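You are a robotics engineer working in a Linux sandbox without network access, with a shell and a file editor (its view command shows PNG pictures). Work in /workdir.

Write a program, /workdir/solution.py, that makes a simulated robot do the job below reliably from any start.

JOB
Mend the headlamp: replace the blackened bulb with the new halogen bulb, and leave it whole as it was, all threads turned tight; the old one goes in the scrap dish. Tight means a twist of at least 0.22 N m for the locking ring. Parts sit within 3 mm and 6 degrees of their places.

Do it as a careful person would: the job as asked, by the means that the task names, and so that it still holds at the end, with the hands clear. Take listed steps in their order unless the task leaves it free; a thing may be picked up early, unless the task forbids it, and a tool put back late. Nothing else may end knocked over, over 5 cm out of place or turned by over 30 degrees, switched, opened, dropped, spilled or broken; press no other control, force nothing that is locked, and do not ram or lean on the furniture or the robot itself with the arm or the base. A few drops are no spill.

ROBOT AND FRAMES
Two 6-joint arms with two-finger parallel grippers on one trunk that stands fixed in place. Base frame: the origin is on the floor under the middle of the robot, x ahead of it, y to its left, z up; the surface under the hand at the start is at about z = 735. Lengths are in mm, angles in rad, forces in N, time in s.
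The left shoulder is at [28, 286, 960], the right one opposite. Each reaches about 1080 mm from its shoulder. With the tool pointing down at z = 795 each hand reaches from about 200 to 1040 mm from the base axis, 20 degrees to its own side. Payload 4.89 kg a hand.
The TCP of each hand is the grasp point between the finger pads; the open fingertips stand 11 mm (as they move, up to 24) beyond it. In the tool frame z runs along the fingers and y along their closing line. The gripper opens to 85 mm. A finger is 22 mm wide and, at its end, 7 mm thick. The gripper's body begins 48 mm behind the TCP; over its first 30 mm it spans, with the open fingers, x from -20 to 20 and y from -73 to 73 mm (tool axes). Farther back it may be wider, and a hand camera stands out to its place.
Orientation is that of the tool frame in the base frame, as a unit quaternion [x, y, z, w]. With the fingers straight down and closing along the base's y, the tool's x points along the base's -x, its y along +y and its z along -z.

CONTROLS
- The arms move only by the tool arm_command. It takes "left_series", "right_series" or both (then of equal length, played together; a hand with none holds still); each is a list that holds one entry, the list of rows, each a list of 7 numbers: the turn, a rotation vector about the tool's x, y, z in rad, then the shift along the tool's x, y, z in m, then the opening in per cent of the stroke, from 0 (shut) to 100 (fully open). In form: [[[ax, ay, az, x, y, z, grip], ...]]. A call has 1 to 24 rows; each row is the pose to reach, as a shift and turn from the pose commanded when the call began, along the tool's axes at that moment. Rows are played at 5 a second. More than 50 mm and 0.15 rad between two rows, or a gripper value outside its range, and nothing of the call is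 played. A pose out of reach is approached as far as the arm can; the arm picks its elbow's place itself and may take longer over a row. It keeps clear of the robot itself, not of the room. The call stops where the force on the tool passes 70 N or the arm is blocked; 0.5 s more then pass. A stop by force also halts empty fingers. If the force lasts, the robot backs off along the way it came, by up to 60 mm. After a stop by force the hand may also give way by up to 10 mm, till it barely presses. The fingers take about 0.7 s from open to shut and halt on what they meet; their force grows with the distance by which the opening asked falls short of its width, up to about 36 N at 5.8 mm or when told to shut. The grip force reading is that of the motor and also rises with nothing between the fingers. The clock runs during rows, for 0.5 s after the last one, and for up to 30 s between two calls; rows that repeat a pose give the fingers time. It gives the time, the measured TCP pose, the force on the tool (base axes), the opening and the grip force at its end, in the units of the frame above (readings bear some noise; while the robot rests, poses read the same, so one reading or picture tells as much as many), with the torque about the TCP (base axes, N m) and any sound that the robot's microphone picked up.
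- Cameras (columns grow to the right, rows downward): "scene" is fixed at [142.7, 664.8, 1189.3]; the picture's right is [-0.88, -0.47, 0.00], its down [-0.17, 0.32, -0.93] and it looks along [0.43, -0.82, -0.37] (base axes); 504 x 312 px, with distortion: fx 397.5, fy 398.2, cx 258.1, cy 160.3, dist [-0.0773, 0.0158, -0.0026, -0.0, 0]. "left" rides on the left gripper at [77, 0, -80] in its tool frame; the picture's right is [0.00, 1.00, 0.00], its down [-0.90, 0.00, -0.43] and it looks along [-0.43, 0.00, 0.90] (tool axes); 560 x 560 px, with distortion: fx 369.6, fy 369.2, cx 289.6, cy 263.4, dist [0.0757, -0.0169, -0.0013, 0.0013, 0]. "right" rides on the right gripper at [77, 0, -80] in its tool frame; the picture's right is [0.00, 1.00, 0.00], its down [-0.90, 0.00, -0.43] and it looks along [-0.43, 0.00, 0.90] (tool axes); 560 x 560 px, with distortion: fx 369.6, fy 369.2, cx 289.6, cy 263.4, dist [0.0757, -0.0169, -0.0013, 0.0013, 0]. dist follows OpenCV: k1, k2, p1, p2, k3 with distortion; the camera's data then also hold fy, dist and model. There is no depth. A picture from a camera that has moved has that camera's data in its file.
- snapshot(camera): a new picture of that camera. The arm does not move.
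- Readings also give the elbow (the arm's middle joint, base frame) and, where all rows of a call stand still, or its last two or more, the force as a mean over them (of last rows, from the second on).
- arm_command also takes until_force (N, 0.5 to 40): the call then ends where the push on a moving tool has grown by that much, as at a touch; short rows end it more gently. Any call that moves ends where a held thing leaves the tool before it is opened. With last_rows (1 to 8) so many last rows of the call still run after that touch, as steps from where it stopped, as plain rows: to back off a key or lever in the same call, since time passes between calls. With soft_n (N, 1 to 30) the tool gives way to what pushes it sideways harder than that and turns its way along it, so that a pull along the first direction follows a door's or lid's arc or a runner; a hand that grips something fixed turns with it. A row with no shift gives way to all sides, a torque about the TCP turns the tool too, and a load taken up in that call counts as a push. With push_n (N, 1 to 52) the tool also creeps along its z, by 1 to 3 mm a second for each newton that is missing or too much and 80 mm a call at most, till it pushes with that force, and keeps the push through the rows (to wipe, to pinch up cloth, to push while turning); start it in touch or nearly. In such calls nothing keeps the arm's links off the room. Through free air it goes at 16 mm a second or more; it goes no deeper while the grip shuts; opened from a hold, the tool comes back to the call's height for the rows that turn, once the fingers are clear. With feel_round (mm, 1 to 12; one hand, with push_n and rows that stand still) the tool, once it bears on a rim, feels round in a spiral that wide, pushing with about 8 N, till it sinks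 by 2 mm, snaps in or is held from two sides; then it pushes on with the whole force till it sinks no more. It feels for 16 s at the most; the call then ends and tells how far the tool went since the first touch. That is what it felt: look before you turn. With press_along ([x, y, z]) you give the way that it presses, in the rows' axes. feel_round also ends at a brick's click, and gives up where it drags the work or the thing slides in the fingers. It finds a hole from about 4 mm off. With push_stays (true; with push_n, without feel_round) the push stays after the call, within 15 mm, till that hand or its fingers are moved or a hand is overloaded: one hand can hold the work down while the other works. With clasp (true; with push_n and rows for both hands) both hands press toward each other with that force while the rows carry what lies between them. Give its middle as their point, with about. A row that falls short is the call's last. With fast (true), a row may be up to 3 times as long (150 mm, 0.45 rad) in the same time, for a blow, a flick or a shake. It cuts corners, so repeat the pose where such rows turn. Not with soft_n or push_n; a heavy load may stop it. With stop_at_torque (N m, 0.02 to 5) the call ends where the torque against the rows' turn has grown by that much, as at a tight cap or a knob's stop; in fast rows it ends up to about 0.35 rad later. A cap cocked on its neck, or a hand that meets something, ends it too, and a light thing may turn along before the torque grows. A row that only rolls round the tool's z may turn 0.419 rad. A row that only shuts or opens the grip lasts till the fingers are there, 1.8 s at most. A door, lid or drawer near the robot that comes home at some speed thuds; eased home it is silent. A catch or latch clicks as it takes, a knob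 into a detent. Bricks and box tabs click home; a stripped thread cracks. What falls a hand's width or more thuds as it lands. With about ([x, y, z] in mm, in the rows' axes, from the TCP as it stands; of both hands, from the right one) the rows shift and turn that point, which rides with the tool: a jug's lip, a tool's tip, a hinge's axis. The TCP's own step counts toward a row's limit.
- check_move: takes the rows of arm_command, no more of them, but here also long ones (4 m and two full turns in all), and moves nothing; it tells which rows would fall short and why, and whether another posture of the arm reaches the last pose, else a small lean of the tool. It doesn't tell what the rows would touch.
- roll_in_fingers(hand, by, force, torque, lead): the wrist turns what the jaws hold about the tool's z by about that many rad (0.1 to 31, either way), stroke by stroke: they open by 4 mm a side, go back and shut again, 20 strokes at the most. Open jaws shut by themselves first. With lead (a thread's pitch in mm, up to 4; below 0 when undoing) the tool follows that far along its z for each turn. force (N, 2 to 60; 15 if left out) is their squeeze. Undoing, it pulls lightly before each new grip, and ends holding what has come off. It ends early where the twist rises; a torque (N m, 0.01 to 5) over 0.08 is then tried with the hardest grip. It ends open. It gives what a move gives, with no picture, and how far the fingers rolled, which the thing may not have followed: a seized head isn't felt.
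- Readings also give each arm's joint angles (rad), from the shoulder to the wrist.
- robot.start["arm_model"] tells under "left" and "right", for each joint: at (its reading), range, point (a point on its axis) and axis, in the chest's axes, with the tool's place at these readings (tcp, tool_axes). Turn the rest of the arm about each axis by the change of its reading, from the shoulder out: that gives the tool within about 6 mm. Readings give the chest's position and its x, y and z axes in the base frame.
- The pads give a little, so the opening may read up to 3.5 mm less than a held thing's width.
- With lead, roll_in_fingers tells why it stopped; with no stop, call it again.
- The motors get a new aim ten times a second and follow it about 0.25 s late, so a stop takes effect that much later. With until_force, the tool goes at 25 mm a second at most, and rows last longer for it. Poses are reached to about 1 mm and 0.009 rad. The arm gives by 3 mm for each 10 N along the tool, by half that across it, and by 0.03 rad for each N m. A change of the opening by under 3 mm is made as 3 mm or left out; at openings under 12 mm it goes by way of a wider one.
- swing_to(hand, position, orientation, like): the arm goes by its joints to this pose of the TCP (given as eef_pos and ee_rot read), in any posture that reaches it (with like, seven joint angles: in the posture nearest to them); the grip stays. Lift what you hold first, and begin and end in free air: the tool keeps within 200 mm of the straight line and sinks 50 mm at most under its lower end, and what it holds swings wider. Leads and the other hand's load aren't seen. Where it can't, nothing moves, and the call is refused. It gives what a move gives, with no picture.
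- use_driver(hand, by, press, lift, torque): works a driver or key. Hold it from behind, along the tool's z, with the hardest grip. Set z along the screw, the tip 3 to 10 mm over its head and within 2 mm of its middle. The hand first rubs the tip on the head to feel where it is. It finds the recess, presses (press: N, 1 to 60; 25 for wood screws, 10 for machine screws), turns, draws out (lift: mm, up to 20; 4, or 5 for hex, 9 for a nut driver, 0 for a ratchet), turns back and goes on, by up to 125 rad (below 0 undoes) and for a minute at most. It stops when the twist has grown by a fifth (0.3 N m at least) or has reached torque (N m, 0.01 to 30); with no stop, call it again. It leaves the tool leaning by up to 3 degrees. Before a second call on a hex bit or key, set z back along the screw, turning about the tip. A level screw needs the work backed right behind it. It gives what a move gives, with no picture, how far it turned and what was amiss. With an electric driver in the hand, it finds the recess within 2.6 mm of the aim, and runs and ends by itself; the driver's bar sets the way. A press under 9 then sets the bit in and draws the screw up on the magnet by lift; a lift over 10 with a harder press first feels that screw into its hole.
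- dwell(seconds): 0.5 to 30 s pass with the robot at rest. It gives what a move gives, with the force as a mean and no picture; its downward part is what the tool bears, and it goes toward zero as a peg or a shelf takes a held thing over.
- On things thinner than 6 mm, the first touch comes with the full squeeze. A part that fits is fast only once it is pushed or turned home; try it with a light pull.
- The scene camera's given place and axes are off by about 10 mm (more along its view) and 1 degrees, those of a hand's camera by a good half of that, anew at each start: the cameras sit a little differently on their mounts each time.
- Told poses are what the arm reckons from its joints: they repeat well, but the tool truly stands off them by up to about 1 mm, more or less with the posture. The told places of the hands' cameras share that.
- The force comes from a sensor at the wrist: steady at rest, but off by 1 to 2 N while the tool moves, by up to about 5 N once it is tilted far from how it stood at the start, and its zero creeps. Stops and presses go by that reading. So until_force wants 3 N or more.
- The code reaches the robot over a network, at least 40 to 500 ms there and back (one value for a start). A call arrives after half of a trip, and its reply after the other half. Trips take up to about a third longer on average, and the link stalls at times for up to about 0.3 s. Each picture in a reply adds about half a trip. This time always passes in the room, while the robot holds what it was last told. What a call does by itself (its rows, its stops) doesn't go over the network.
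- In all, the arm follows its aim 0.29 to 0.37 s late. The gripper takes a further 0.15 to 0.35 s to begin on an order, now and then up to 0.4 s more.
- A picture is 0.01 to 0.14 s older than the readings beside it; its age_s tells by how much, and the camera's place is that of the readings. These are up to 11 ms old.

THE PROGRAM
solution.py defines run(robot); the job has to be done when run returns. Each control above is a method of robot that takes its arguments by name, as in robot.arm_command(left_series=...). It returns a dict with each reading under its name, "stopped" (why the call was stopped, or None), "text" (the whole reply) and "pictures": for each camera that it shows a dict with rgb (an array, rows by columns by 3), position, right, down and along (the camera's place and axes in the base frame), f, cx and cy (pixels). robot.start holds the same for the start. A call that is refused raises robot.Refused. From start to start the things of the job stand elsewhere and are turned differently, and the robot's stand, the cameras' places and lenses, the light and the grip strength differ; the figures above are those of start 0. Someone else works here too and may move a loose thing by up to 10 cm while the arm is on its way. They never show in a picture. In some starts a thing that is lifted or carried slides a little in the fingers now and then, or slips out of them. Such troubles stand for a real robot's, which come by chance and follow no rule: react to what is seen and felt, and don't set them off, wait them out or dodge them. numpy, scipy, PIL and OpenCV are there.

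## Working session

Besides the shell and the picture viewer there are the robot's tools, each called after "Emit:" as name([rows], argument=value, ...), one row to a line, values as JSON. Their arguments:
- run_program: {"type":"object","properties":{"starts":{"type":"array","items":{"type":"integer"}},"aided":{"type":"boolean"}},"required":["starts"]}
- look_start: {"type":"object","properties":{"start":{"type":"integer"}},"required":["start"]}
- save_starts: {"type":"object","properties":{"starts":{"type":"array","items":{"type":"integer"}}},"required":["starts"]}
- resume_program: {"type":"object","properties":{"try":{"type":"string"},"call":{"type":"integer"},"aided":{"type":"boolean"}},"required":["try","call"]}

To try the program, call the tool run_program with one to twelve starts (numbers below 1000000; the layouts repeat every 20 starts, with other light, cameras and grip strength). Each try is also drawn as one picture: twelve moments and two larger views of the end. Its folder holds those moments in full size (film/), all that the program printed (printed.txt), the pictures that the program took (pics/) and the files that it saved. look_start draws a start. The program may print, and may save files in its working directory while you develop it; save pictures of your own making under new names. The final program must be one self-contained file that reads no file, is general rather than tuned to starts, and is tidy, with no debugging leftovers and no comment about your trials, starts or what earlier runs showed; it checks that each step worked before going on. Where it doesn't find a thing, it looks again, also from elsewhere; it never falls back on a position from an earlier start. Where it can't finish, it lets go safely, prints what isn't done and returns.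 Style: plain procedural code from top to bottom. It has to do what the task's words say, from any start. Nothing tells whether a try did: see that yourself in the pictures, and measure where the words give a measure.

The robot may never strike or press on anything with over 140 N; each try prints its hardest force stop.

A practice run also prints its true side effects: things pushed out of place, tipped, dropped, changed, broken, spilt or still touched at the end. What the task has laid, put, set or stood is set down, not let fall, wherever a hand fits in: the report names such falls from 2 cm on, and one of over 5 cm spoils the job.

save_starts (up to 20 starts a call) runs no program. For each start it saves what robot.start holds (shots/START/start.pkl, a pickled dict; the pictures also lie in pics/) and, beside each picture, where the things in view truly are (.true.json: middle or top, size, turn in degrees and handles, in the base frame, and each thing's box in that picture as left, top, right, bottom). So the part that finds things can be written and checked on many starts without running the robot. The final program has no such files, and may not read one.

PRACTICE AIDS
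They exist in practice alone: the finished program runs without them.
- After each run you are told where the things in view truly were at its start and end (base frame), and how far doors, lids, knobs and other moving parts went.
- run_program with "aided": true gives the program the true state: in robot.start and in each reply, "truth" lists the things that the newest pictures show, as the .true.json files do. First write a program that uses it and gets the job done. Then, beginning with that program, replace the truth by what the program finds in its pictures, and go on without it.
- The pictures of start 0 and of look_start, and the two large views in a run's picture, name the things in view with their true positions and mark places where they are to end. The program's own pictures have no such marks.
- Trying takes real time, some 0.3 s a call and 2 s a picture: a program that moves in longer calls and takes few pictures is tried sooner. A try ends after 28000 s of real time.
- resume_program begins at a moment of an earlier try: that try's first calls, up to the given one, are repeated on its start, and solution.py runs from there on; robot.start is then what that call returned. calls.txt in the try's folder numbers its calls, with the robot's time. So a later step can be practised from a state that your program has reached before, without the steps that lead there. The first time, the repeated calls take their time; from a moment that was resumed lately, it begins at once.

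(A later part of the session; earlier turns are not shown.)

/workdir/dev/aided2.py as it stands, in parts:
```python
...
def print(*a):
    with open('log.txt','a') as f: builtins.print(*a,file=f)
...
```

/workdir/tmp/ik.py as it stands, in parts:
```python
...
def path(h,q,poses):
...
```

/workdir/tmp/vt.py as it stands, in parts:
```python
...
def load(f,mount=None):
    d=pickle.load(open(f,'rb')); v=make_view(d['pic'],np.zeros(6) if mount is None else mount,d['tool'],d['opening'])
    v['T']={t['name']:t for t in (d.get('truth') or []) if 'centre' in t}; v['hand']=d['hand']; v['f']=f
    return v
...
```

Emit:
run_program(starts=[612,613,614,615,616,617,618,619,620,621,622,623])

```text
start 612: the program ran to its end; ended at 538 s after 201 calls; force stops 0; side effects: none; picture: runs/053_start612/film.png
truly, at the start (base frame, mm): headlamp unit middle [415.0, -35.0, 777.0], turned -90.0 degrees; halogen bulb middle [464.0, -279.0, 785.0], turned -56.0 degrees; rubber dust cap middle [415.0, -35.0, 835.0], turned -90.0 degrees; scrap dish top [489.0, 243.0, 739.0], turned -94.0 degrees; scrap dish middle [489.0, 243.0, 748.0], turned -94.0 degrees; bulb block middle [464.0, -280.0, 764.0], turned -56.0 degrees; headlamp leaflet middle [715.0, -75.0, 868.0], turned -94.0 degrees; teal work t-shirt middle [704.0, 396.0, 778.0], its own corners (two of the hem, then the upper outer ends) [[579.0, 395.0, 744.0], [727.0, 409.0, 742.0], [613.0, 282.0, 737.0], [622.0, 457.0, 736.0]], the middle of its top edge [841.0, 365.0, 742.0], 14% lying open
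truly, at the end (base frame, mm): headlamp unit middle [415.0, -35.0, 777.0], turned -90.0 degrees; pressure collar middle [415.0, -34.0, 826.0], turned -91.0 degrees; locking ring middle [415.0, -35.0, 823.0], turned -96.0 degrees; rubber dust cap middle [415.0, -35.0, 835.0], turned -90.0 degrees; blackened bulb middle [487.0, 223.0, 754.0], turned 13.0 degrees; scrap dish top [489.0, 243.0, 739.0], turned -94.0 degrees; bulb block middle [464.0, -280.0, 764.0], turned -56.0 degrees; scrap dish middle [489.0, 243.0, 748.0], turned -94.0 degrees; teal work t-shirt middle [704.0, 396.0, 778.0], its own corners (two of the hem, then the upper outer ends) [[579.0, 395.0, 744.0], [727.0, 409.0, 742.0], [613.0, 282.0, 737.0], [622.0, 457.0, 736.0]], the middle of its top edge [841.0, 365.0, 742.0], 14% lying open
The headlamp is mended.

start 613: the program ran to its end; ended at 494 s after 202 calls; force stops 0; side effects: none; picture: runs/053_start613/film.png
truly, at the start (base frame, mm): 
truly, at the end (base frame, mm): headlamp unit middle [515.0, 15.0, 777.0], turned -90.0 degrees; rubber dust cap middle [515.0, 15.0, 835.0], turned -97.0 degrees; blackened bulb middle [588.0, 289.0, 755.0], turned 22.0 degrees; scrap dish top [585.0, 307.0, 739.0], turned -96.0 degrees; bulb block middle [578.0, -262.0, 764.0], turned -74.0 degrees; scrap dish middle [585.0, 307.0, 748.0], turned -96.0 degrees
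The headlamp is mended.

start 614: the program ran to its end; ended at 488 s after 203 calls; force stops 0; side effects: none; picture: runs/053_start614/film.png
truly, at the start (base frame, mm): 
truly, at the end (base frame, mm): headlamp unit middle [465.0, 15.0, 777.0], turned -90.0 degrees; locking ring middle [465.0, 15.0, 823.0], turned -94.0 degrees; rubber dust cap middle [465.0, 15.0, 835.0], turned -90.0 degrees; blackened bulb middle [545.0, 286.0, 756.0], turned 31.0 degrees; scrap dish top [536.0, 303.0, 739.0], turned -99.0 degrees; scrap dish middle [536.0, 303.0, 748.0], turned -99.0 degrees; bulb block middle [531.0, -241.0, 764.0], turned -69.0 degrees
The headlamp is mended.

start 615: the program ran to its end; ended at 517 s after 217 calls; force stops 0; side effects: none; picture: runs/053_start615/film.png
truly, at the start (base frame, mm): headlamp unit middle [415.0, -35.0, 777.0], turned -90.0 degrees; halogen bulb middle [514.0, -212.0, 785.0], turned -106.0 degrees; rubber dust cap middle [415.0, -35.0, 835.0], turned -90.0 degrees; scrap dish top [484.0, 248.0, 739.0], turned -91.0 degrees; scrap dish middle [484.0, 248.0, 748.0], turned -91.0 degrees; bulb block middle [513.0, -213.0, 764.0], turned -106.0 degrees; headlamp leaflet middle [690.0, -53.0, 868.0], turned -93.0 degrees; teal work t-shirt middle [703.0, 396.0, 778.0], its own corners (two of the hem, then the upper outer ends) [[579.0, 396.0, 744.0], [727.0, 409.0, 742.0], [613.0, 282.0, 737.0], [622.0, 457.0, 736.0]], the middle of its top edge [841.0, 365.0, 742.0], 14% lying open
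truly, at the end (base frame, mm): headlamp unit middle [415.0, -35.0, 777.0], turned -90.0 degrees; rubber dust cap middle [415.0, -35.0, 835.0], turned -90.0 degrees; blackened bulb middle [484.0, 233.0, 754.0], turned 11.0 degrees; scrap dish top [484.0, 248.0, 739.0], turned -91.0 degrees; scrap dish middle [484.0, 248.0, 748.0], turned -91.0 degrees; bulb block middle [513.0, -213.0, 764.0], turned -106.0 degrees; teal work t-shirt middle [703.0, 396.0, 778.0], its own corners (two of the hem, then the upper outer ends) [[579.0, 396.0, 744.0], [727.0, 409.0, 742.0], [613.0, 282.0, 737.0], [622.0, 457.0, 736.0]], the middle of its top edge [841.0, 365.0, 742.0], 14% lying open
Trying to screw the locking ring tight: the fingers missed the locking ring.
The headlamp is mended.

start 616: the program ran to its end; ended at 507 s after 201 calls; force stops 0; side effects: none; picture: runs/053_start616/film.png
truly, at the start (base frame, mm): headlamp unit middle [465.0, -85.0, 777.0], turned -90.0 degrees; halogen bulb middle [489.0, -267.0, 785.0], turned -105.0 degrees; rubber dust cap middle [465.0, -85.0, 835.0], turned -90.0 degrees; scrap dish top [539.0, 182.0, 739.0], turned -96.0 degrees; teal work t-shirt middle [753.0, 346.0, 778.0], its own corners (two of the hem, then the upper outer ends) [[629.0, 346.0, 744.0], [777.0, 359.0, 742.0], [663.0, 232.0, 737.0], [672.0, 407.0, 736.0]], the middle of its top edge [891.0, 315.0, 742.0], 14% lying open; scrap dish middle [539.0, 182.0, 748.0], turned -96.0 degrees; bulb block middle [488.0, -267.0, 764.0], turned -105.0 degrees; headlamp leaflet middle [731.0, -65.0, 868.0], turned -93.0 degrees
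truly, at the end (base frame, mm): headlamp unit middle [465.0, -85.0, 777.0], turned -90.0 degrees; rubber dust cap middle [465.0, -85.0, 835.0], turned -90.0 degrees; blackened bulb middle [542.0, 163.0, 755.0], turned 24.0 degrees; scrap dish top [539.0, 182.0, 739.0], turned -96.0 degrees; bulb block middle [488.0, -267.0, 764.0], turned -105.0 degrees
The headlamp is mended.

start 617: the program ran to its end; ended at 479 s after 202 calls; force stops 0; side effects: none; picture: runs/053_start617/film.png
truly, at the start (base frame, mm): headlamp unit middle [415.0, 15.0, 777.0], turned -90.0 degrees; halogen bulb middle [470.0, -162.0, 785.0], turned -81.0 degrees; rubber dust cap middle [415.0, 15.0, 835.0], turned -90.0 degrees; scrap dish top [497.0, 281.0, 739.0], turned -91.0 degrees; bulb block middle [470.0, -163.0, 764.0], turned -81.0 degrees; headlamp leaflet middle [672.0, 86.0, 868.0], turned -90.0 degrees; scrap dish middle [497.0, 281.0, 748.0], turned -91.0 degrees
truly, at the end (base frame, mm): headlamp unit middle [415.0, 15.0, 777.0], turned -90.0 degrees; locking ring middle [415.0, 15.0, 823.0], turned 94.0 degrees; rubber dust cap middle [415.0, 15.0, 835.0], turned -90.0 degrees; blackened bulb middle [498.0, 264.0, 754.0], turned 11.0 degrees; scrap dish top [497.0, 281.0, 739.0], turned -91.0 degrees; scrap dish middle [497.0, 281.0, 748.0], turned -91.0 degrees; teal work t-shirt middle [703.0, 446.0, 778.0], its own corners (two of the hem, then the upper outer ends) [[579.0, 446.0, 744.0], [727.0, 459.0, 742.0], [613.0, 332.0, 737.0], [622.0, 507.0, 736.0]], the middle of its top edge [841.0, 415.0, 742.0], 14% lying open
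The headlamp is mended.

start 618: the program ran to its end; ended at 489 s after 201 calls; force stops 0; side effects: none; picture: runs/053_start618/film.png
truly, at the start (base frame, mm): headlamp unit middle [565.0, -35.0, 777.0], turned -90.0 degrees; halogen bulb middle [595.0, -235.0, 785.0], turned -69.0 degrees; rubber dust cap middle [565.0, -35.0, 835.0], turned -90.0 degrees; scrap dish top [636.0, 240.0, 739.0], turned -87.0 degrees; scrap dish middle [636.0, 240.0, 748.0], turned -87.0 degrees; bulb block middle [595.0, -236.0, 764.0], turned -69.0 degrees; headlamp leaflet middle [840.0, -45.0, 868.0], turned -84.0 degrees
truly, at the end (base frame, mm): headlamp unit middle [565.0, -35.0, 777.0], turned -90.0 degrees; rubber dust cap middle [565.0, -35.0, 835.0], turned -90.0 degrees; blackened bulb middle [645.0, 224.0, 756.0], turned 31.0 degrees; scrap dish top [636.0, 240.0, 739.0], turned -87.0 degrees
The headlamp is mended.

start 619: the program ran to its end; ended at 475 s after 201 calls; force stops 0; side effects: none; picture: runs/053_start619/film.png
truly, at the start (base frame, mm): 
truly, at the end (base frame, mm): headlamp unit middle [515.0, 15.0, 777.0], turned -90.0 degrees; locking ring middle [515.0, 15.0, 823.0], turned -93.0 degrees; rubber dust cap middle [515.0, 15.0, 835.0], turned -90.0 degrees; blackened bulb middle [613.0, 267.0, 754.0], turned 11.0 degrees; scrap dish top [617.0, 286.0, 739.0], turned -82.0 degrees
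The headlamp is mended.

start 620: the program ran to its end; ended at 560 s after 204 calls; force stops 0; side effects: none; picture: runs/053_start620/film.png
truly, at the start (base frame, mm): headlamp unit middle [515.0, -85.0, 777.0], turned -90.0 degrees; halogen bulb middle [521.0, -263.0, 785.0], turned -105.0 degrees; rubber dust cap middle [515.0, -85.0, 835.0], turned -90.0 degrees; scrap dish top [589.0, 203.0, 739.0], turned -88.0 degrees; scrap dish middle [589.0, 203.0, 748.0], turned -88.0 degrees; bulb block middle [520.0, -264.0, 764.0], turned -105.0 degrees; headlamp leaflet middle [790.0, -104.0, 868.0], turned -95.0 degrees
truly, at the end (base frame, mm): headlamp unit middle [514.0, -85.0, 777.0], turned -90.0 degrees; rubber dust cap middle [514.0, -85.0, 835.0], turned -90.0 degrees; blackened bulb middle [585.0, 187.0, 754.0], turned 12.0 degrees; scrap dish top [589.0, 203.0, 739.0], turned -88.0 degrees; bulb block middle [520.0, -264.0, 764.0], turned -105.0 degrees
The headlamp is mended.

start 621: the program ran to its end; ended at 558 s after 214 calls; force stops 0; side effects: none; picture: runs/053_start621/film.png
truly, at the start (base frame, mm): headlamp unit middle [565.0, 15.0, 777.0], turned -90.0 degrees; halogen bulb middle [639.0, -236.0, 785.0], turned -87.0 degrees; rubber dust cap middle [565.0, 15.0, 835.0], turned -90.0 degrees; scrap dish top [665.0, 292.0, 739.0], turned -71.0 degrees; scrap dish middle [665.0, 292.0, 748.0], turned -71.0 degrees; bulb block middle [639.0, -236.0, 764.0], turned -87.0 degrees; headlamp leaflet middle [876.0, -23.0, 868.0], turned -87.0 degrees
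truly, at the end (base frame, mm): headlamp unit middle [565.0, 15.0, 777.0], turned -90.0 degrees; pressure collar middle [564.0, 16.0, 826.0], turned -82.0 degrees; rubber dust cap middle [565.0, 15.0, 835.0], turned -90.0 degrees; blackened bulb middle [668.0, 276.0, 755.0], turned 9.0 degrees; scrap dish top [665.0, 292.0, 739.0], turned -71.0 degrees
Trying to fit the pressure collar: the pressure collar has moved.
The headlamp is mended.

start 622: the program ran to its end; ended at 507 s after 202 calls; force stops 0; side effects: none; picture: runs/053_start622/film.png
truly, at the start (base frame, mm): headlamp unit middle [515.0, 15.0, 777.0], turned -90.0 degrees; halogen bulb middle [545.0, -187.0, 785.0], turned -72.0 degrees; rubber dust cap middle [515.0, 15.0, 835.0], turned -90.0 degrees; scrap dish top [582.0, 280.0, 739.0], turned -90.0 degrees; bulb block middle [544.0, -188.0, 764.0], turned -72.0 degrees; scrap dish middle [582.0, 280.0, 748.0], turned -90.0 degrees; headlamp leaflet middle [827.0, 16.0, 868.0], turned -98.0 degrees
truly, at the end (base frame, mm): headlamp unit middle [515.0, 15.0, 777.0], turned -90.0 degrees; pressure collar middle [514.0, 15.0, 826.0], turned -90.0 degrees; rubber dust cap middle [515.0, 15.0, 835.0], turned -90.0 degrees; blackened bulb middle [581.0, 262.0, 754.0], turned 11.0 degrees; scrap dish top [582.0, 280.0, 739.0], turned -90.0 degrees; scrap dish middle [582.0, 280.0, 748.0], turned -90.0 degrees
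The headlamp is mended.

start 623: the program ran to its end; ended at 543 s after 204 calls; force stops 0; side effects: none; picture: runs/053_start623/film.png
truly, at the start (base frame, mm): headlamp unit middle [415.0, -85.0, 777.0], turned -90.0 degrees; halogen bulb middle [414.0, -277.0, 785.0], turned -126.0 degrees; rubber dust cap middle [415.0, -85.0, 835.0], turned -90.0 degrees; scrap dish top [529.0, 183.0, 739.0], turned -77.0 degrees; bulb block middle [413.0, -277.0, 764.0], turned -126.0 degrees; headlamp leaflet middle [717.0, -164.0, 868.0], turned -94.0 degrees; scrap dish middle [529.0, 183.0, 748.0], turned -77.0 degrees; teal work t-shirt middle [703.0, 346.0, 778.0], its own corners (two of the hem, then the upper outer ends) [[579.0, 346.0, 744.0], [727.0, 359.0, 742.0], [613.0, 232.0, 737.0], [622.0, 407.0, 736.0]], the middle of its top edge [841.0, 315.0, 742.0], 14% lying open
truly, at the end (base frame, mm): headlamp unit middle [415.0, -85.0, 777.0], turned -90.0 degrees; rubber dust cap middle [415.0, -85.0, 835.0], turned -95.0 degrees; blackened bulb middle [533.0, 167.0, 755.0], turned 22.0 degrees; scrap dish top [529.0, 183.0, 739.0], turned -77.0 degrees; bulb block middle [413.0, -277.0, 764.0], turned -126.0 degrees
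The headlamp is mended.
```

View /workdir/runs/053_start615/film.png

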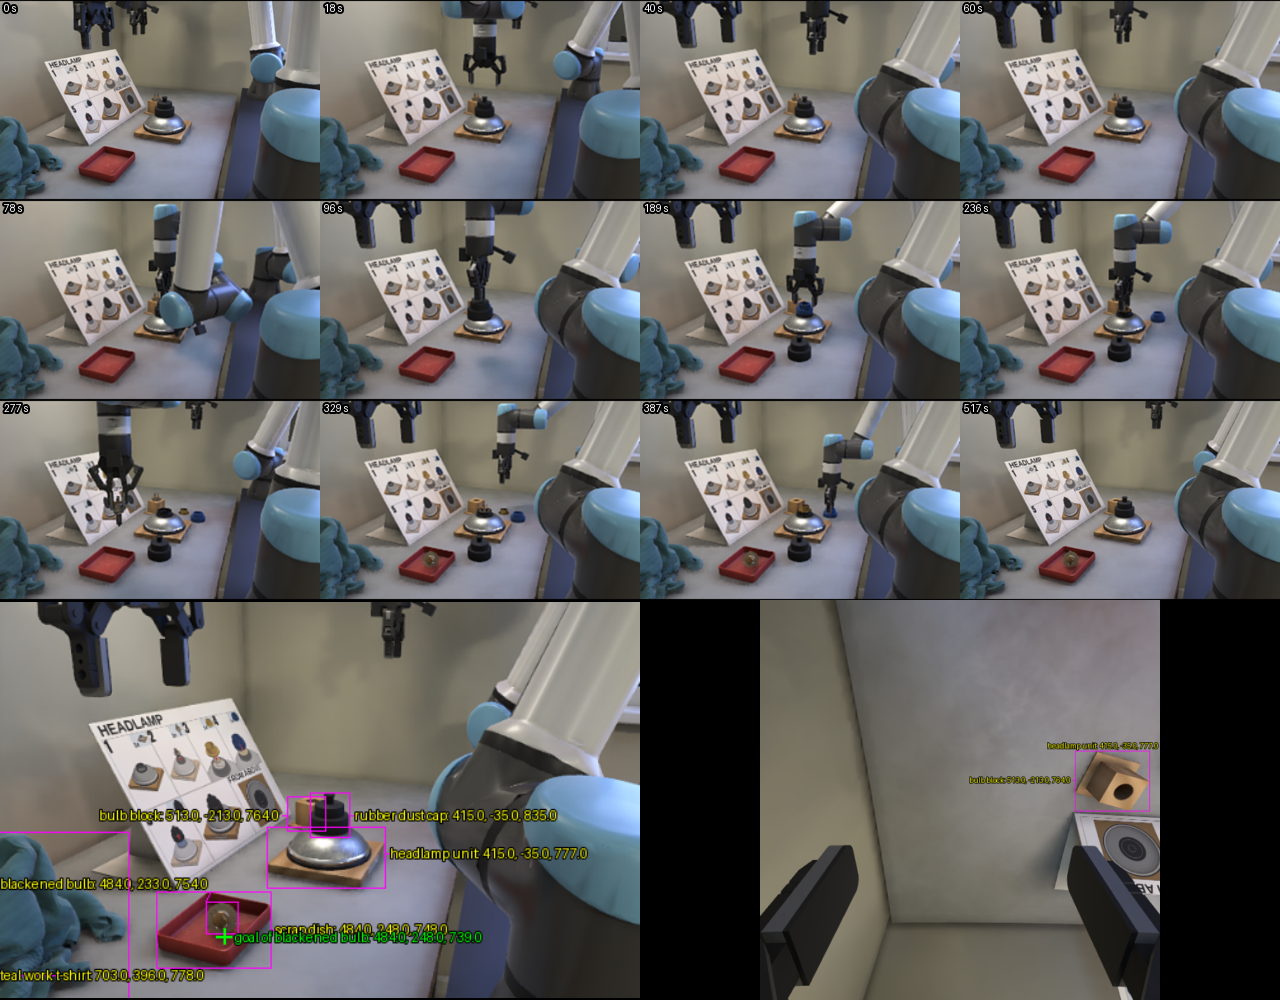

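```bash
cd /workdir && cat runs/053_start615/printed.txt; sed -n 150,200p runs/053_start615/calls.txt | cut -c1-220; ls runs/053_start615/pics | tr '\n' ' ' | cut -c1-2500
```

```text
Trying to screw the locking ring tight: the fingers missed the locking ring.
The headlamp is mended.
150 343.3 s snapshot
151 344.9 s arm_command
152 346.9 s arm_command
153 348.9 s arm_command
154 350.2 s arm_command
155 352.0 s arm_command
156 352.1 s snapshot
157 354.4 s arm_command
158 354.5 s snapshot
159 356.0 s arm_command
160 356.1 s snapshot
161 358.1 s arm_command
162 360.0 s arm_command
163 362.3 s arm_command
164 363.7 s arm_command
165 364.8 s arm_command
166 366.0 s arm_command
167 368.0 s arm_command
168 369.5 s arm_command
169 371.3 s arm_command
170 373.9 s arm_command
171 376.6 s arm_command
172 376.8 s snapshot
173 378.5 s arm_command
174 378.6 s snapshot
175 380.2 s arm_command
176 380.3 s snapshot
177 382.3 s arm_command
178 384.1 s arm_command
179 386.5 s arm_command
180 388.3 s arm_command
181 390.2 s arm_command
182 390.4 s snapshot
183 393.0 s arm_command
184 393.1 s snapshot
185 394.8 s arm_command
186 396.8 s arm_command
187 473.6 s roll_in_fingers
188 474.7 s arm_command
189 476.1 s arm_command
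190 478.2 s arm_command
191 478.4 s snapshot
192 480.6 s arm_command
193 480.8 s snapshot
194 482.1 s arm_command
195 482.2 s snapshot
196 484.2 s arm_command
197 486.0 s arm_command
198 488.0 s arm_command
199 489.7 s arm_command
200 491.7 s arm_command
000_left.json 000_left.png 000_right.json 000_right.png 000_scene.json 000_scene.png 005_left.json 005_left.png 007_left.json 007_left.png 010_left.json 010_left.png 012_left.json 012_left.png 015_left.json 015_left.png 017_left.json 017_left.png 020_left.json 020_left.png 022_left.json 022_left.png 025_left.json 025_left.png 030_right.json 030_right.png 032_right.json 032_right.png 035_right.json 035_right.png 037_right.json 037_right.png 040_right.json 040_right.png 042_right.json 042_right.png 045_right.json 045_right.png 047_right.json 047_right.png 049_right.json 049_right.png 072_right.json 072_right.png 078_right.json 078_right.png 081_right.json 081_right.png 083_right.json 083_right.png 095_right.json 095_right.png 101_right.json 101_right.png 103_right.json 103_right.png 105_right.json 105_right.png 112_right.json 112_right.png 118_right.json 118_right.png 122_left.json 122_left.png 125_left.json 125_left.png 131_left.json 131_left.png 136_left.json 136_left.png 144_left.json 144_left.png 148_right.json 148_right.png 150_right.json 150_right.png 157_right.json 157_right.png 159_right.json 159_right.png 165_right.json 165_right.png 168_right.json 168_right.png 170_right.json 170_right.png 176_right.json 176_right.png 178_right.json 178_right.png 185_right.json 185_right.png 187_right.json 187_right.png 189_right.json 189_right.png 202_right.json 202_right.png 204_right.json 204_right.png 206_right.json 206_right.png 213_right.json 213_right.png 215_right.json 215_right.png 223_right.json 223_right.png 225_right.json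 225_right.png 227_right.json 227_right.png 233_right.json 233_right.png 235_right.json 235_right.png 244_right.json 244_right.png 
```

```bash
cd /workdir && python3 - <<'E'
from PIL import Image, ImageDraw
import json
d='runs/053_start615/pics/'
names=['185','187','189','202','204','206']
W=Image.new('RGB',(3*420,2*420))
for i,n in enumerate(names):
    im=Image.open(d+n+'_right.png').convert('RGB').resize((420,420)); 
    j=json.load(open(d+n+'_right.json')); print(n,j.get('position'))
    ImageDraw.Draw(im).text((5,5),n,fill=(255,255,0)); W.paste(im,((i%3)*420,(i//3)*420))
W.save('tmp/m615.png')
E
```

```text
185 [338.0, -34.9, 981.5]
187 [242.9, -187.9, 972.0]
189 [242.6, -188.0, 905.6]
202 [243.4, -189.0, 971.3]
204 [286.0, -227.7, 971.5]
206 [285.0, -227.9, 905.6]
```

View /workdir/tmp/m615.png

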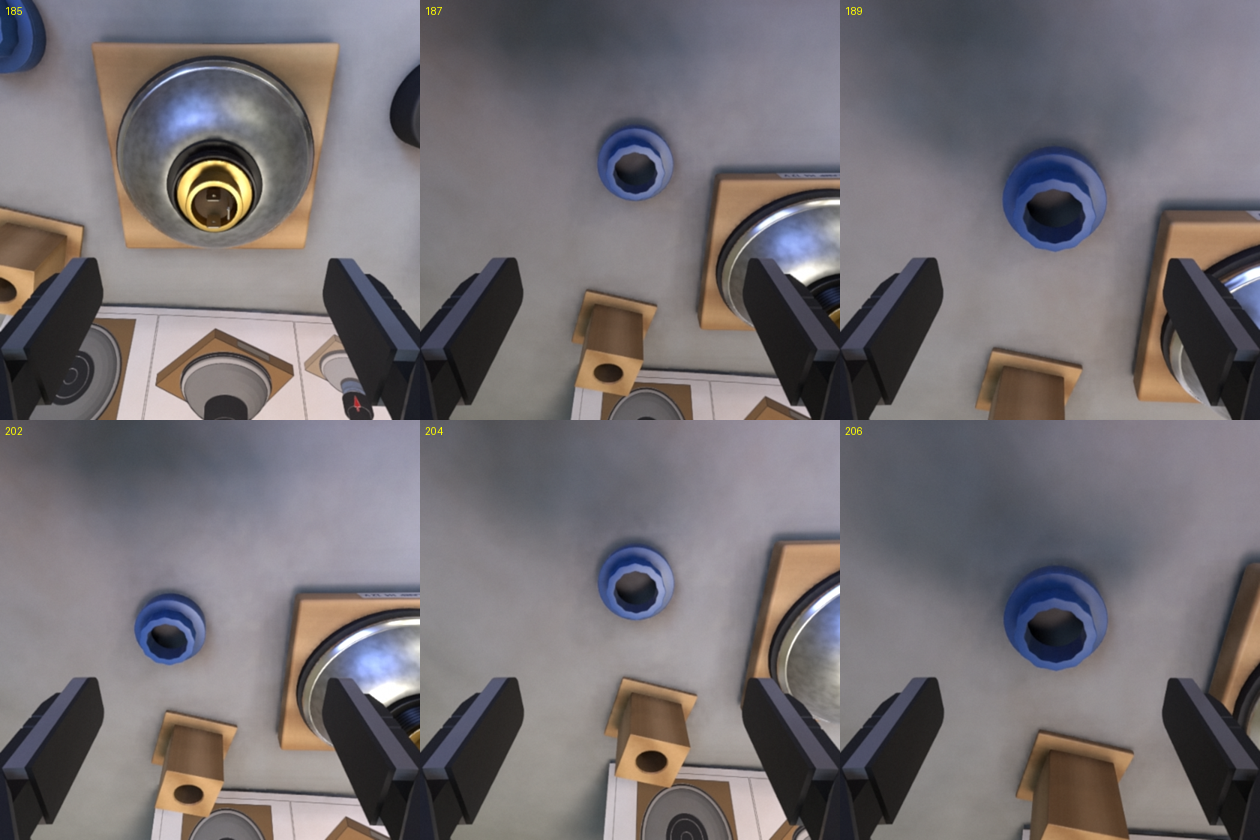

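Emit:
run_program(starts=[724,725,726,727,728,729,730,731,8132,8133,8134,8135])

```text
start 724: the program ran to its end; ended at 574 s after 218 calls; force stops 0; side effects: none; picture: runs/054_start724/film.png
truly, at the start (base frame, mm): 
truly, at the end (base frame, mm): headlamp unit middle [415.0, 15.0, 777.0], turned -90.0 degrees; rubber dust cap middle [415.0, 15.0, 835.0], turned -90.0 degrees; blackened bulb middle [511.0, 276.0, 754.0], turned 12.0 degrees; scrap dish top [514.0, 291.0, 739.0], turned -92.0 degrees; bulb block middle [457.0, -232.0, 764.0], turned -64.0 degrees; scrap dish middle [514.0, 291.0, 748.0], turned -92.0 degrees; teal work t-shirt middle [704.0, 446.0, 778.0], its own corners (two of the hem, then the upper outer ends) [[579.0, 445.0, 744.0], [727.0, 459.0, 742.0], [613.0, 332.0, 737.0], [622.0, 507.0, 736.0]], the middle of its top edge [841.0, 415.0, 742.0], 14% lying open
Trying to screw the locking ring tight: the fingers missed the locking ring.
The headlamp is mended.

start 725: the program ran to its end; ended at 618 s after 238 calls; force stops 0; side effects: none; picture: runs/054_start725/film.png
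truly, at the start (base frame, mm): headlamp unit middle [515.0, -35.0, 777.0], turned -90.0 degrees; halogen bulb middle [514.0, -275.0, 785.0], turned -97.0 degrees; rubber dust cap middle [515.0, -35.0, 835.0], turned -90.0 degrees; scrap dish top [588.0, 247.0, 739.0], turned -87.0 degrees; scrap dish middle [588.0, 247.0, 748.0], turned -87.0 degrees; bulb block middle [513.0, -276.0, 764.0], turned -97.0 degrees; teal work t-shirt middle [804.0, 396.0, 778.0], its own corners (two of the hem, then the upper outer ends) [[679.0, 395.0, 744.0], [827.0, 409.0, 742.0], [713.0, 282.0, 737.0], [722.0, 457.0, 736.0]], the middle of its top edge [941.0, 365.0, 742.0], 14% lying open
truly, at the end (base frame, mm): headlamp unit middle [515.0, -35.0, 777.0], turned -90.0 degrees; rubber dust cap middle [515.0, -35.0, 835.0], turned -90.0 degrees; blackened bulb middle [601.0, 240.0, 756.0], turned 36.0 degrees; scrap dish top [588.0, 247.0, 739.0], turned -87.0 degrees; bulb block middle [513.0, -276.0, 764.0], turned -97.0 degrees
Trying to put the old bulb in the scrap dish: the old bulb did not come to rest where it should.
Trying to put the old bulb in the scrap dish: the old bulb did not come to rest where it should.
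The headlamp is mended.

start 726: the program ran to its end; ended at 492 s after 202 calls; force stops 0; side effects: none; picture: runs/054_start726/film.png
truly, at the start (base frame, mm): 
truly, at the end (base frame, mm): headlamp unit middle [515.0, -85.0, 777.0], turned -90.0 degrees; locking ring middle [515.0, -85.0, 823.0], turned -106.0 degrees; rubber dust cap middle [515.0, -85.0, 835.0], turned -89.0 degrees; blackened bulb middle [616.0, 168.0, 755.0], turned 23.0 degrees; scrap dish top [613.0, 186.0, 739.0], turned -96.0 degrees; bulb block middle [569.0, -310.0, 764.0], turned -71.0 degrees
The headlamp is mended.

start 727: the program ran to its end; ended at 557 s after 203 calls; force stops 0; side effects: none; picture: runs/054_start727/film.png
truly, at the start (base frame, mm): headlamp unit middle [515.0, 15.0, 777.0], turned -90.0 degrees; halogen bulb middle [527.0, -168.0, 785.0], turned -62.0 degrees; rubber dust cap middle [515.0, 15.0, 835.0], turned -90.0 degrees; scrap dish top [614.0, 299.0, 739.0], turned -84.0 degrees; bulb block middle [527.0, -169.0, 764.0], turned -62.0 degrees; scrap dish middle [614.0, 299.0, 748.0], turned -84.0 degrees; headlamp leaflet middle [786.0, -99.0, 868.0], turned -83.0 degrees; teal work t-shirt middle [804.0, 446.0, 778.0], its own corners (two of the hem, then the upper outer ends) [[679.0, 445.0, 744.0], [827.0, 459.0, 742.0], [713.0, 332.0, 737.0], [722.0, 507.0, 736.0]], the middle of its top edge [941.0, 415.0, 742.0], 14% lying open
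truly, at the end (base frame, mm): headlamp unit middle [515.0, 15.0, 777.0], turned -90.0 degrees; rubber dust cap middle [515.0, 15.0, 835.0], turned -90.0 degrees; blackened bulb middle [615.0, 281.0, 755.0], turned 24.0 degrees; scrap dish top [614.0, 299.0, 739.0], turned -84.0 degrees; scrap dish middle [614.0, 299.0, 748.0], turned -84.0 degrees
The headlamp is mended.

start 728: the program ran to its end; ended at 521 s after 202 calls; force stops 0; side effects: none; picture: runs/054_start728/film.png
truly, at the start (base frame, mm): headlamp unit middle [415.0, -85.0, 777.0], turned -90.0 degrees; halogen bulb middle [448.0, -277.0, 785.0], turned -103.0 degrees; rubber dust cap middle [415.0, -85.0, 835.0], turned -90.0 degrees; scrap dish top [486.0, 186.0, 739.0], turned -84.0 degrees; scrap dish middle [486.0, 186.0, 748.0], turned -84.0 degrees; headlamp leaflet middle [668.0, -43.0, 868.0], turned -92.0 degrees; bulb block middle [448.0, -278.0, 764.0], turned -103.0 degrees; teal work t-shirt middle [704.0, 346.0, 778.0], its own corners (two of the hem, then the upper outer ends) [[579.0, 345.0, 744.0], [727.0, 359.0, 742.0], [613.0, 232.0, 737.0], [622.0, 407.0, 736.0]], the middle of its top edge [841.0, 315.0, 742.0], 14% lying open
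truly, at the end (base frame, mm): headlamp unit middle [415.0, -85.0, 777.0], turned -90.0 degrees; rubber dust cap middle [415.0, -85.0, 835.0], turned -90.0 degrees; blackened bulb middle [490.0, 172.0, 755.0], turned 13.0 degrees; scrap dish top [486.0, 186.0, 739.0], turned -84.0 degrees; bulb block middle [448.0, -278.0, 764.0], turned -103.0 degrees
The headlamp is mended.

start 729: the program ran to its end; ended at 504 s after 202 calls; force stops 0; side effects: none; picture: runs/054_start729/film.png
truly, at the start (base frame, mm): headlamp unit middle [465.0, 15.0, 777.0], turned -90.0 degrees; halogen bulb middle [501.0, -250.0, 785.0], turned -59.0 degrees; rubber dust cap middle [465.0, 15.0, 835.0], turned -90.0 degrees; scrap dish top [550.0, 281.0, 739.0], turned -88.0 degrees; bulb block middle [501.0, -251.0, 764.0], turned -59.0 degrees; scrap dish middle [550.0, 281.0, 748.0], turned -88.0 degrees; teal work t-shirt middle [754.0, 446.0, 778.0], its own corners (two of the hem, then the upper outer ends) [[629.0, 445.0, 744.0], [777.0, 459.0, 742.0], [663.0, 332.0, 737.0], [672.0, 507.0, 736.0]], the middle of its top edge [891.0, 415.0, 742.0], 14% lying open
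truly, at the end (base frame, mm): headlamp unit middle [465.0, 15.0, 777.0], turned -90.0 degrees; rubber dust cap middle [465.0, 15.0, 835.0], turned -90.0 degrees; blackened bulb middle [551.0, 266.0, 755.0], turned 25.0 degrees; scrap dish top [550.0, 281.0, 739.0], turned -88.0 degrees; bulb block middle [501.0, -251.0, 764.0], turned -59.0 degrees; scrap dish middle [550.0, 281.0, 748.0], turned -88.0 degrees
The headlamp is mended.

start 730: the program ran to its end; ended at 492 s after 201 calls; force stops 0; side effects: none; picture: runs/054_start730/film.png
truly, at the start (base frame, mm): headlamp unit middle [515.0, 15.0, 777.0], turned -90.0 degrees; halogen bulb middle [588.0, -173.0, 785.0], turned -59.0 degrees; rubber dust cap middle [515.0, 15.0, 835.0], turned -90.0 degrees; scrap dish top [591.0, 306.0, 739.0], turned -96.0 degrees; bulb block middle [588.0, -174.0, 764.0], turned -59.0 degrees; teal work t-shirt middle [804.0, 446.0, 778.0], its own corners (two of the hem, then the upper outer ends) [[679.0, 445.0, 744.0], [827.0, 459.0, 742.0], [713.0, 332.0, 737.0], [722.0, 507.0, 736.0]], the middle of its top edge [941.0, 415.0, 742.0], 14% lying open; scrap dish middle [591.0, 306.0, 748.0], turned -96.0 degrees
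truly, at the end (base frame, mm): headlamp unit middle [515.0, 15.0, 777.0], turned -90.0 degrees; locking ring middle [515.0, 15.0, 823.0], turned -87.0 degrees; rubber dust cap middle [515.0, 15.0, 835.0], turned -90.0 degrees; blackened bulb middle [591.0, 293.0, 754.0], turned 14.0 degrees; scrap dish top [591.0, 306.0, 739.0], turned -96.0 degrees; scrap dish middle [591.0, 306.0, 748.0], turned -96.0 degrees
The headlamp is mended.

start 731: the program ran to its end; ended at 564 s after 202 calls; force stops 0; side effects: none; picture: runs/054_start731/film.png
truly, at the start (base frame, mm): headlamp unit middle [415.0, -35.0, 777.0], turned -90.0 degrees; halogen bulb middle [414.0, -226.0, 785.0], turned -110.0 degrees; rubber dust cap middle [415.0, -35.0, 835.0], turned -90.0 degrees; scrap dish top [495.0, 232.0, 739.0], turned -97.0 degrees; headlamp leaflet middle [703.0, -79.0, 868.0], turned -94.0 degrees; scrap dish middle [495.0, 232.0, 748.0], turned -97.0 degrees; teal work t-shirt middle [704.0, 396.0, 778.0], its own corners (two of the hem, then the upper outer ends) [[579.0, 395.0, 744.0], [727.0, 409.0, 742.0], [613.0, 282.0, 737.0], [622.0, 457.0, 736.0]], the middle of its top edge [841.0, 365.0, 742.0], 14% lying open; bulb block middle [413.0, -226.0, 764.0], turned -110.0 degrees
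truly, at the end (base frame, mm): headlamp unit middle [415.0, -35.0, 777.0], turned -90.0 degrees; pressure collar middle [414.0, -35.0, 826.0], turned -91.0 degrees; rubber dust cap middle [415.0, -35.0, 835.0], turned -90.0 degrees; blackened bulb middle [496.0, 219.0, 755.0], turned 16.0 degrees; scrap dish top [495.0, 232.0, 739.0], turned -97.0 degrees; bulb block middle [413.0, -226.0, 764.0], turned -110.0 degrees; scrap dish middle [495.0, 232.0, 748.0], turned -97.0 degrees; teal work t-shirt middle [704.0, 396.0, 778.0], its own corners (two of the hem, then the upper outer ends) [[579.0, 395.0, 744.0], [727.0, 409.0, 742.0], [613.0, 282.0, 737.0], [622.0, 457.0, 736.0]], the middle of its top edge [841.0, 365.0, 742.0], 14% lying open
The headlamp is mended.

start 8132: the program ran to its end; ended at 533 s after 202 calls; force stops 0; side effects: none; picture: runs/054_start8132/film.png
truly, at the start (base frame, mm): headlamp unit middle [415.0, -35.0, 777.0], turned -90.0 degrees; halogen bulb middle [464.0, -279.0, 785.0], turned -56.0 degrees; rubber dust cap middle [415.0, -35.0, 835.0], turned -90.0 degrees; scrap dish top [489.0, 243.0, 739.0], turned -94.0 degrees; scrap dish middle [489.0, 243.0, 748.0], turned -94.0 degrees; bulb block middle [464.0, -280.0, 764.0], turned -56.0 degrees; headlamp leaflet middle [715.0, -75.0, 868.0], turned -94.0 degrees; teal work t-shirt middle [704.0, 396.0, 778.0], its own corners (two of the hem, then the upper outer ends) [[579.0, 395.0, 744.0], [727.0, 409.0, 742.0], [613.0, 282.0, 737.0], [622.0, 457.0, 736.0]], the middle of its top edge [841.0, 365.0, 742.0], 14% lying open
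truly, at the end (base frame, mm): headlamp unit middle [415.0, -35.0, 777.0], turned -90.0 degrees; rubber dust cap middle [415.0, -35.0, 835.0], turned -90.0 degrees; blackened bulb middle [492.0, 227.0, 755.0], turned 20.0 degrees; scrap dish top [489.0, 243.0, 739.0], turned -94.0 degrees; bulb block middle [464.0, -280.0, 764.0], turned -56.0 degrees; scrap dish middle [489.0, 243.0, 748.0], turned -94.0 degrees; teal work t-shirt middle [704.0, 396.0, 778.0], its own corners (two of the hem, then the upper outer ends) [[579.0, 395.0, 744.0], [727.0, 409.0, 742.0], [613.0, 282.0, 737.0], [622.0, 457.0, 736.0]], the middle of its top edge [841.0, 365.0, 742.0], 14% lying open
The headlamp is mended.

start 8133: the program ran to its end; ended at 555 s after 201 calls; force stops 0; side effects: none; picture: runs/054_start8133/film.png
truly, at the start (base frame, mm): 
truly, at the end (base frame, mm): headlamp unit middle [515.0, 15.0, 777.0], turned -90.0 degrees; pressure collar middle [514.0, 15.0, 826.0], turned -90.0 degrees; rubber dust cap middle [515.0, 15.0, 835.0], turned -91.0 degrees; blackened bulb middle [589.0, 291.0, 755.0], turned 14.0 degrees; scrap dish top [585.0, 307.0, 739.0], turned -96.0 degrees; bulb block middle [578.0, -262.0, 764.0], turned -74.0 degrees; scrap dish middle [585.0, 307.0, 748.0], turned -96.0 degrees
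The headlamp is mended.

start 8134: the program ran to its end; ended at 525 s after 218 calls; force stops 0; side effects: none; picture: runs/054_start8134/film.png
truly, at the start (base frame, mm): 
truly, at the end (base frame, mm): headlamp unit middle [465.0, 14.0, 777.0], turned -90.0 degrees; locking ring middle [465.0, 14.0, 823.0], turned 145.0 degrees; rubber dust cap middle [465.0, 14.0, 835.0], turned -91.0 degrees; blackened bulb middle [564.0, 289.0, 756.0], turned 104.0 degrees; scrap dish top [536.0, 303.0, 739.0], turned -99.0 degrees; scrap dish middle [536.0, 303.0, 748.0], turned -99.0 degrees; bulb block middle [531.0, -241.0, 764.0], turned -69.0 degrees
Trying to screw the locking ring tight: the fingers missed the locking ring.
The headlamp is mended.

start 8135: the program ran to its end; ended at 582 s after 203 calls; force stops 0; side effects: none; picture: runs/054_start8135/film.png
truly, at the start (base frame, mm): headlamp unit middle [415.0, -35.0, 777.0], turned -90.0 degrees; halogen bulb middle [514.0, -213.0, 785.0], turned -106.0 degrees; rubber dust cap middle [415.0, -35.0, 835.0], turned -90.0 degrees; scrap dish top [484.0, 248.0, 739.0], turned -91.0 degrees; teal work t-shirt middle [704.0, 396.0, 778.0], its own corners (two of the hem, then the upper outer ends) [[579.0, 395.0, 744.0], [727.0, 409.0, 742.0], [613.0, 282.0, 737.0], [622.0, 457.0, 736.0]], the middle of its top edge [841.0, 365.0, 742.0], 14% lying open; bulb block middle [513.0, -213.0, 764.0], turned -106.0 degrees; headlamp leaflet middle [690.0, -53.0, 868.0], turned -93.0 degrees; scrap dish middle [484.0, 248.0, 748.0], turned -91.0 degrees
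truly, at the end (base frame, mm): headlamp unit middle [415.0, -35.0, 777.0], turned -90.0 degrees; locking ring middle [415.0, -35.0, 823.0], turned 148.0 degrees; rubber dust cap middle [415.0, -35.0, 835.0], turned -90.0 degrees; blackened bulb middle [480.0, 225.0, 755.0], turned 10.0 degrees; scrap dish top [484.0, 248.0, 739.0], turned -91.0 degrees; scrap dish middle [484.0, 248.0, 748.0], turned -91.0 degrees; bulb block middle [513.0, -213.0, 764.0], turned -106.0 degrees; teal work t-shirt middle [704.0, 396.0, 778.0], its own corners (two of the hem, then the upper outer ends) [[579.0, 395.0, 744.0], [727.0, 409.0, 742.0], [613.0, 282.0, 737.0], [622.0, 457.0, 736.0]], the middle of its top edge [841.0, 365.0, 742.0], 14% lying open
The headlamp is mended.
```

```bash
cd /workdir && ls runs/054_start725/pics | grep left.png | tr '\n' ' '; python3 - <<'E'
from PIL import Image, ImageDraw
import json,glob,os
d='runs/054_start725/pics/'
names=[os.path.basename(f)[:3] for f in sorted(glob.glob(d+'*_left.png'))]
names=[n for n in names if int(n)>100]
W=Image.new('RGB',(4*400,((len(names)+3)//4)*400))
for i,n in enumerate(names):
    im=Image.open(d+n+'_left.png').convert('RGB').resize((400,400)); 
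    j=json.load(open(d+n+'_left.json')); print(n,j.get('position'))
    ImageDraw.Draw(im).text((5,5),n,fill=(255,255,0)); W.paste(im,((i%4)*400,(i//4)*400))
W.save('tmp/m725.png')
E
sed -n 100,165p runs/054_start725/calls.txt | tr '\n' ';'
```

```text
000_left.png 005_left.png 007_left.png 010_left.png 012_left.png 015_left.png 017_left.png 020_left.png 022_left.png 025_left.png 123_left.png 125_left.png 131_left.png 136_left.png 149_left.png 154_left.png 165_left.png 169_left.png 181_left.png 123 [435.9, -35.5, 978.1]
125 [436.2, -35.5, 971.6]
131 [466.8, 247.2, 1025.1]
136 [572.0, 287.4, 970.8]
149 [469.8, 247.8, 1025.2]
154 [570.7, 289.9, 971.8]
165 [470.0, 247.6, 1026.0]
169 [569.9, 293.5, 972.4]
181 [470.4, 247.0, 1025.8]
100 284.4 s arm_command;101 284.7 s snapshot;102 287.5 s arm_command;103 289.6 s arm_command;104 291.7 s arm_command;105 293.3 s arm_command;106 296.0 s arm_command;107 296.3 s snapshot;108 296.9 s check_move;109 301.1 s arm_command;110 303.6 s arm_command;111 303.9 s snapshot;112 307.5 s arm_command;113 309.9 s arm_command;114 311.6 s arm_command;115 316.0 s arm_command;116 318.3 s arm_command;117 319.8 s arm_command;118 321.2 s arm_command;119 322.5 s arm_command;120 323.9 s arm_command;121 325.2 s arm_command;122 327.9 s arm_command;123 328.2 s snapshot;124 328.8 s check_move;125 332.9 s arm_command;126 335.5 s arm_command;127 335.8 s snapshot;128 339.6 s arm_command;129 341.9 s arm_command;130 343.6 s arm_command;131 348.0 s arm_command;132 350.3 s arm_command;133 351.9 s arm_command;134 353.2 s arm_command;135 354.6 s arm_command;136 357.3 s arm_command;137 357.6 s snapshot;138 358.2 s check_move;139 362.3 s arm_command;140 364.9 s arm_command;141 365.1 s snapshot;142 368.8 s arm_command;143 371.2 s arm_command;144 373.6 s arm_command;145 375.3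 s arm_command;146 377.8 s arm_command;147 382.0 s arm_command;148 384.3 s arm_command;149 385.6 s arm_command;150 387.0 s arm_command;151 389.7 s arm_command;152 390.0 s snapshot;153 392.0 s arm_command;154 394.4 s arm_command;155 397.1 s arm_command;156 397.4 s snapshot;157 399.7 s arm_command;158 400.0 s snapshot;159 402.7 s arm_command;160 404.8 s arm_command;161 406.9 s arm_command;162 408.6 s arm_command;163 411.2 s arm_command;164 411.5 s snapshot;165 415.3 s arm_command;
```

View /workdir/tmp/m725.png

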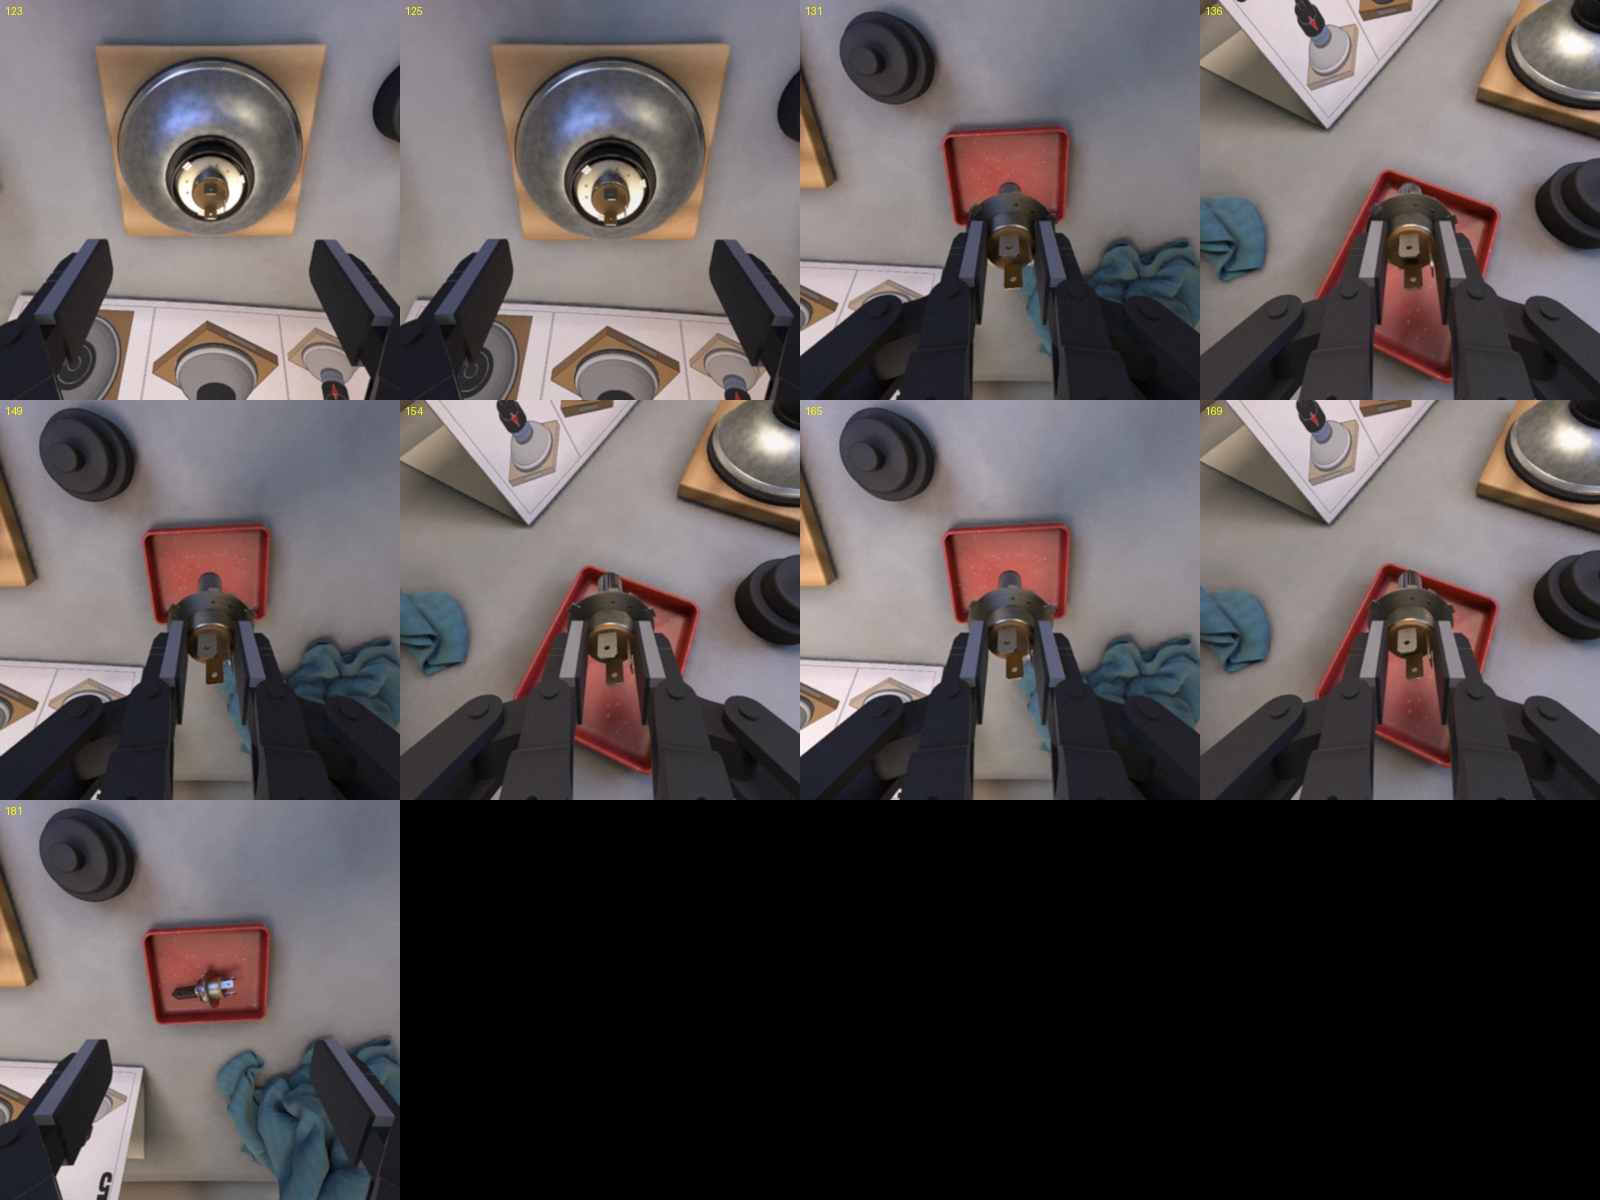

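```bash
cd /workdir && cp -r src src_054 && cat src/dbg.py | head -120 && grep -n "log(" src/d_job.py src/c_motion.py | cut -c1-200
```

```text
import pickle
def log(*a):
    with open("log.txt", "a") as f:
        print(state["reading"]["t"], *[np.round(x, 2) if isinstance(x, (float, np.ndarray)) else x for x in a], file=f)
def keep(view, hand):
    state["n"] = state.get("n", 0) + 1
    name = f"v{state['n']:03d}"
    d = {k: view[k] for k in ("place", "axes", "mount", "tool", "opening", "lens", "dist", "doubt")}
    d.update(hand=hand, raw=state.pop("raw", None), holds=arms[hand]["holds"], held=arms[hand]["held"], places=dict(places), carrier=dict(carrier), t=state["reading"]["t"])
    d["jpg"] = cv2.imencode(".png", (view["rgb"] * 255 + 0.5).astype(np.uint8))[1]
    pickle.dump(d, open(name + ".pkl", "wb"))
    log(name, hand, measured(hand)[0])
src/d_job.py:45:    log("grasp", name, opening(hand), tcp - pos, state["reading"][hand + "_wrist_force"])
src/d_job.py:78:    log("touch", arms[hand]["holds"], measured(hand)[0] - pos, state["reading"][hand + "_wrist_force"], state["reading"]["stopped"])
src/d_job.py:124:    log("dish", np.average(red, weights=in_sight(view, floor) + 1e-6), in_sight(view, floor).mean())
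src/d_job.py:143:    log("felt", arms[hand]["holds"], measured(hand)[0], state["reading"]["stopped"], opening(hand))
src/d_job.py:288:            log("over", hand, state["reading"][hand + "_joint angles"], state["reading"][hand + "_wrist_force"])
src/d_job.py:306:    log("board", state["reading"]["left_joint angles"])
src/d_job.py:315:        log("pulled", stopped, state["heard"], state["reading"]["right_wrist_force"], measured("right")[0] - pos)
src/d_job.py:330:    log("roll", reply["stopped"], reply.get("fingers rolled"), measured("right")[0], opening("right"), reply["right_ft_torque"], reply.get("heard"))
src/d_job.py:437:        log("press", force, measured("right")[0], state["reading"].get("heard"))
src/d_job.py:494:            log("TROUBLE", title, trouble)
src/d_job.py:515:        log("===== done", steps[0][0])
src/c_motion.py:156:        log("fly", hand, short, pos, now_pos, state["reading"][hand + "_joint angles"])
src/c_motion.py:215:    log("in hand", arms[hand]["holds"], best[1], axes.T @ (best[0][0] + pivot * best[0][1][:, 2] - view["tool"][0]), np.degrees(axes.T @ best[0][1][:, 2])[:2])
src/c_motion.py:261:    log("track", name, score, pose[0], np.degrees(heading(pose[1][:, 0])))
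src/c_motion.py:278:        log("search", name, score, pose and pose[0])
src/c_motion.py:316:    log("calibrate", hand, score, pose[0], np.degrees(heading(pose[1][:, 0])), views[0]["mount"] * [1, 1, 1, 1e3, 1e3, 1e3])
```

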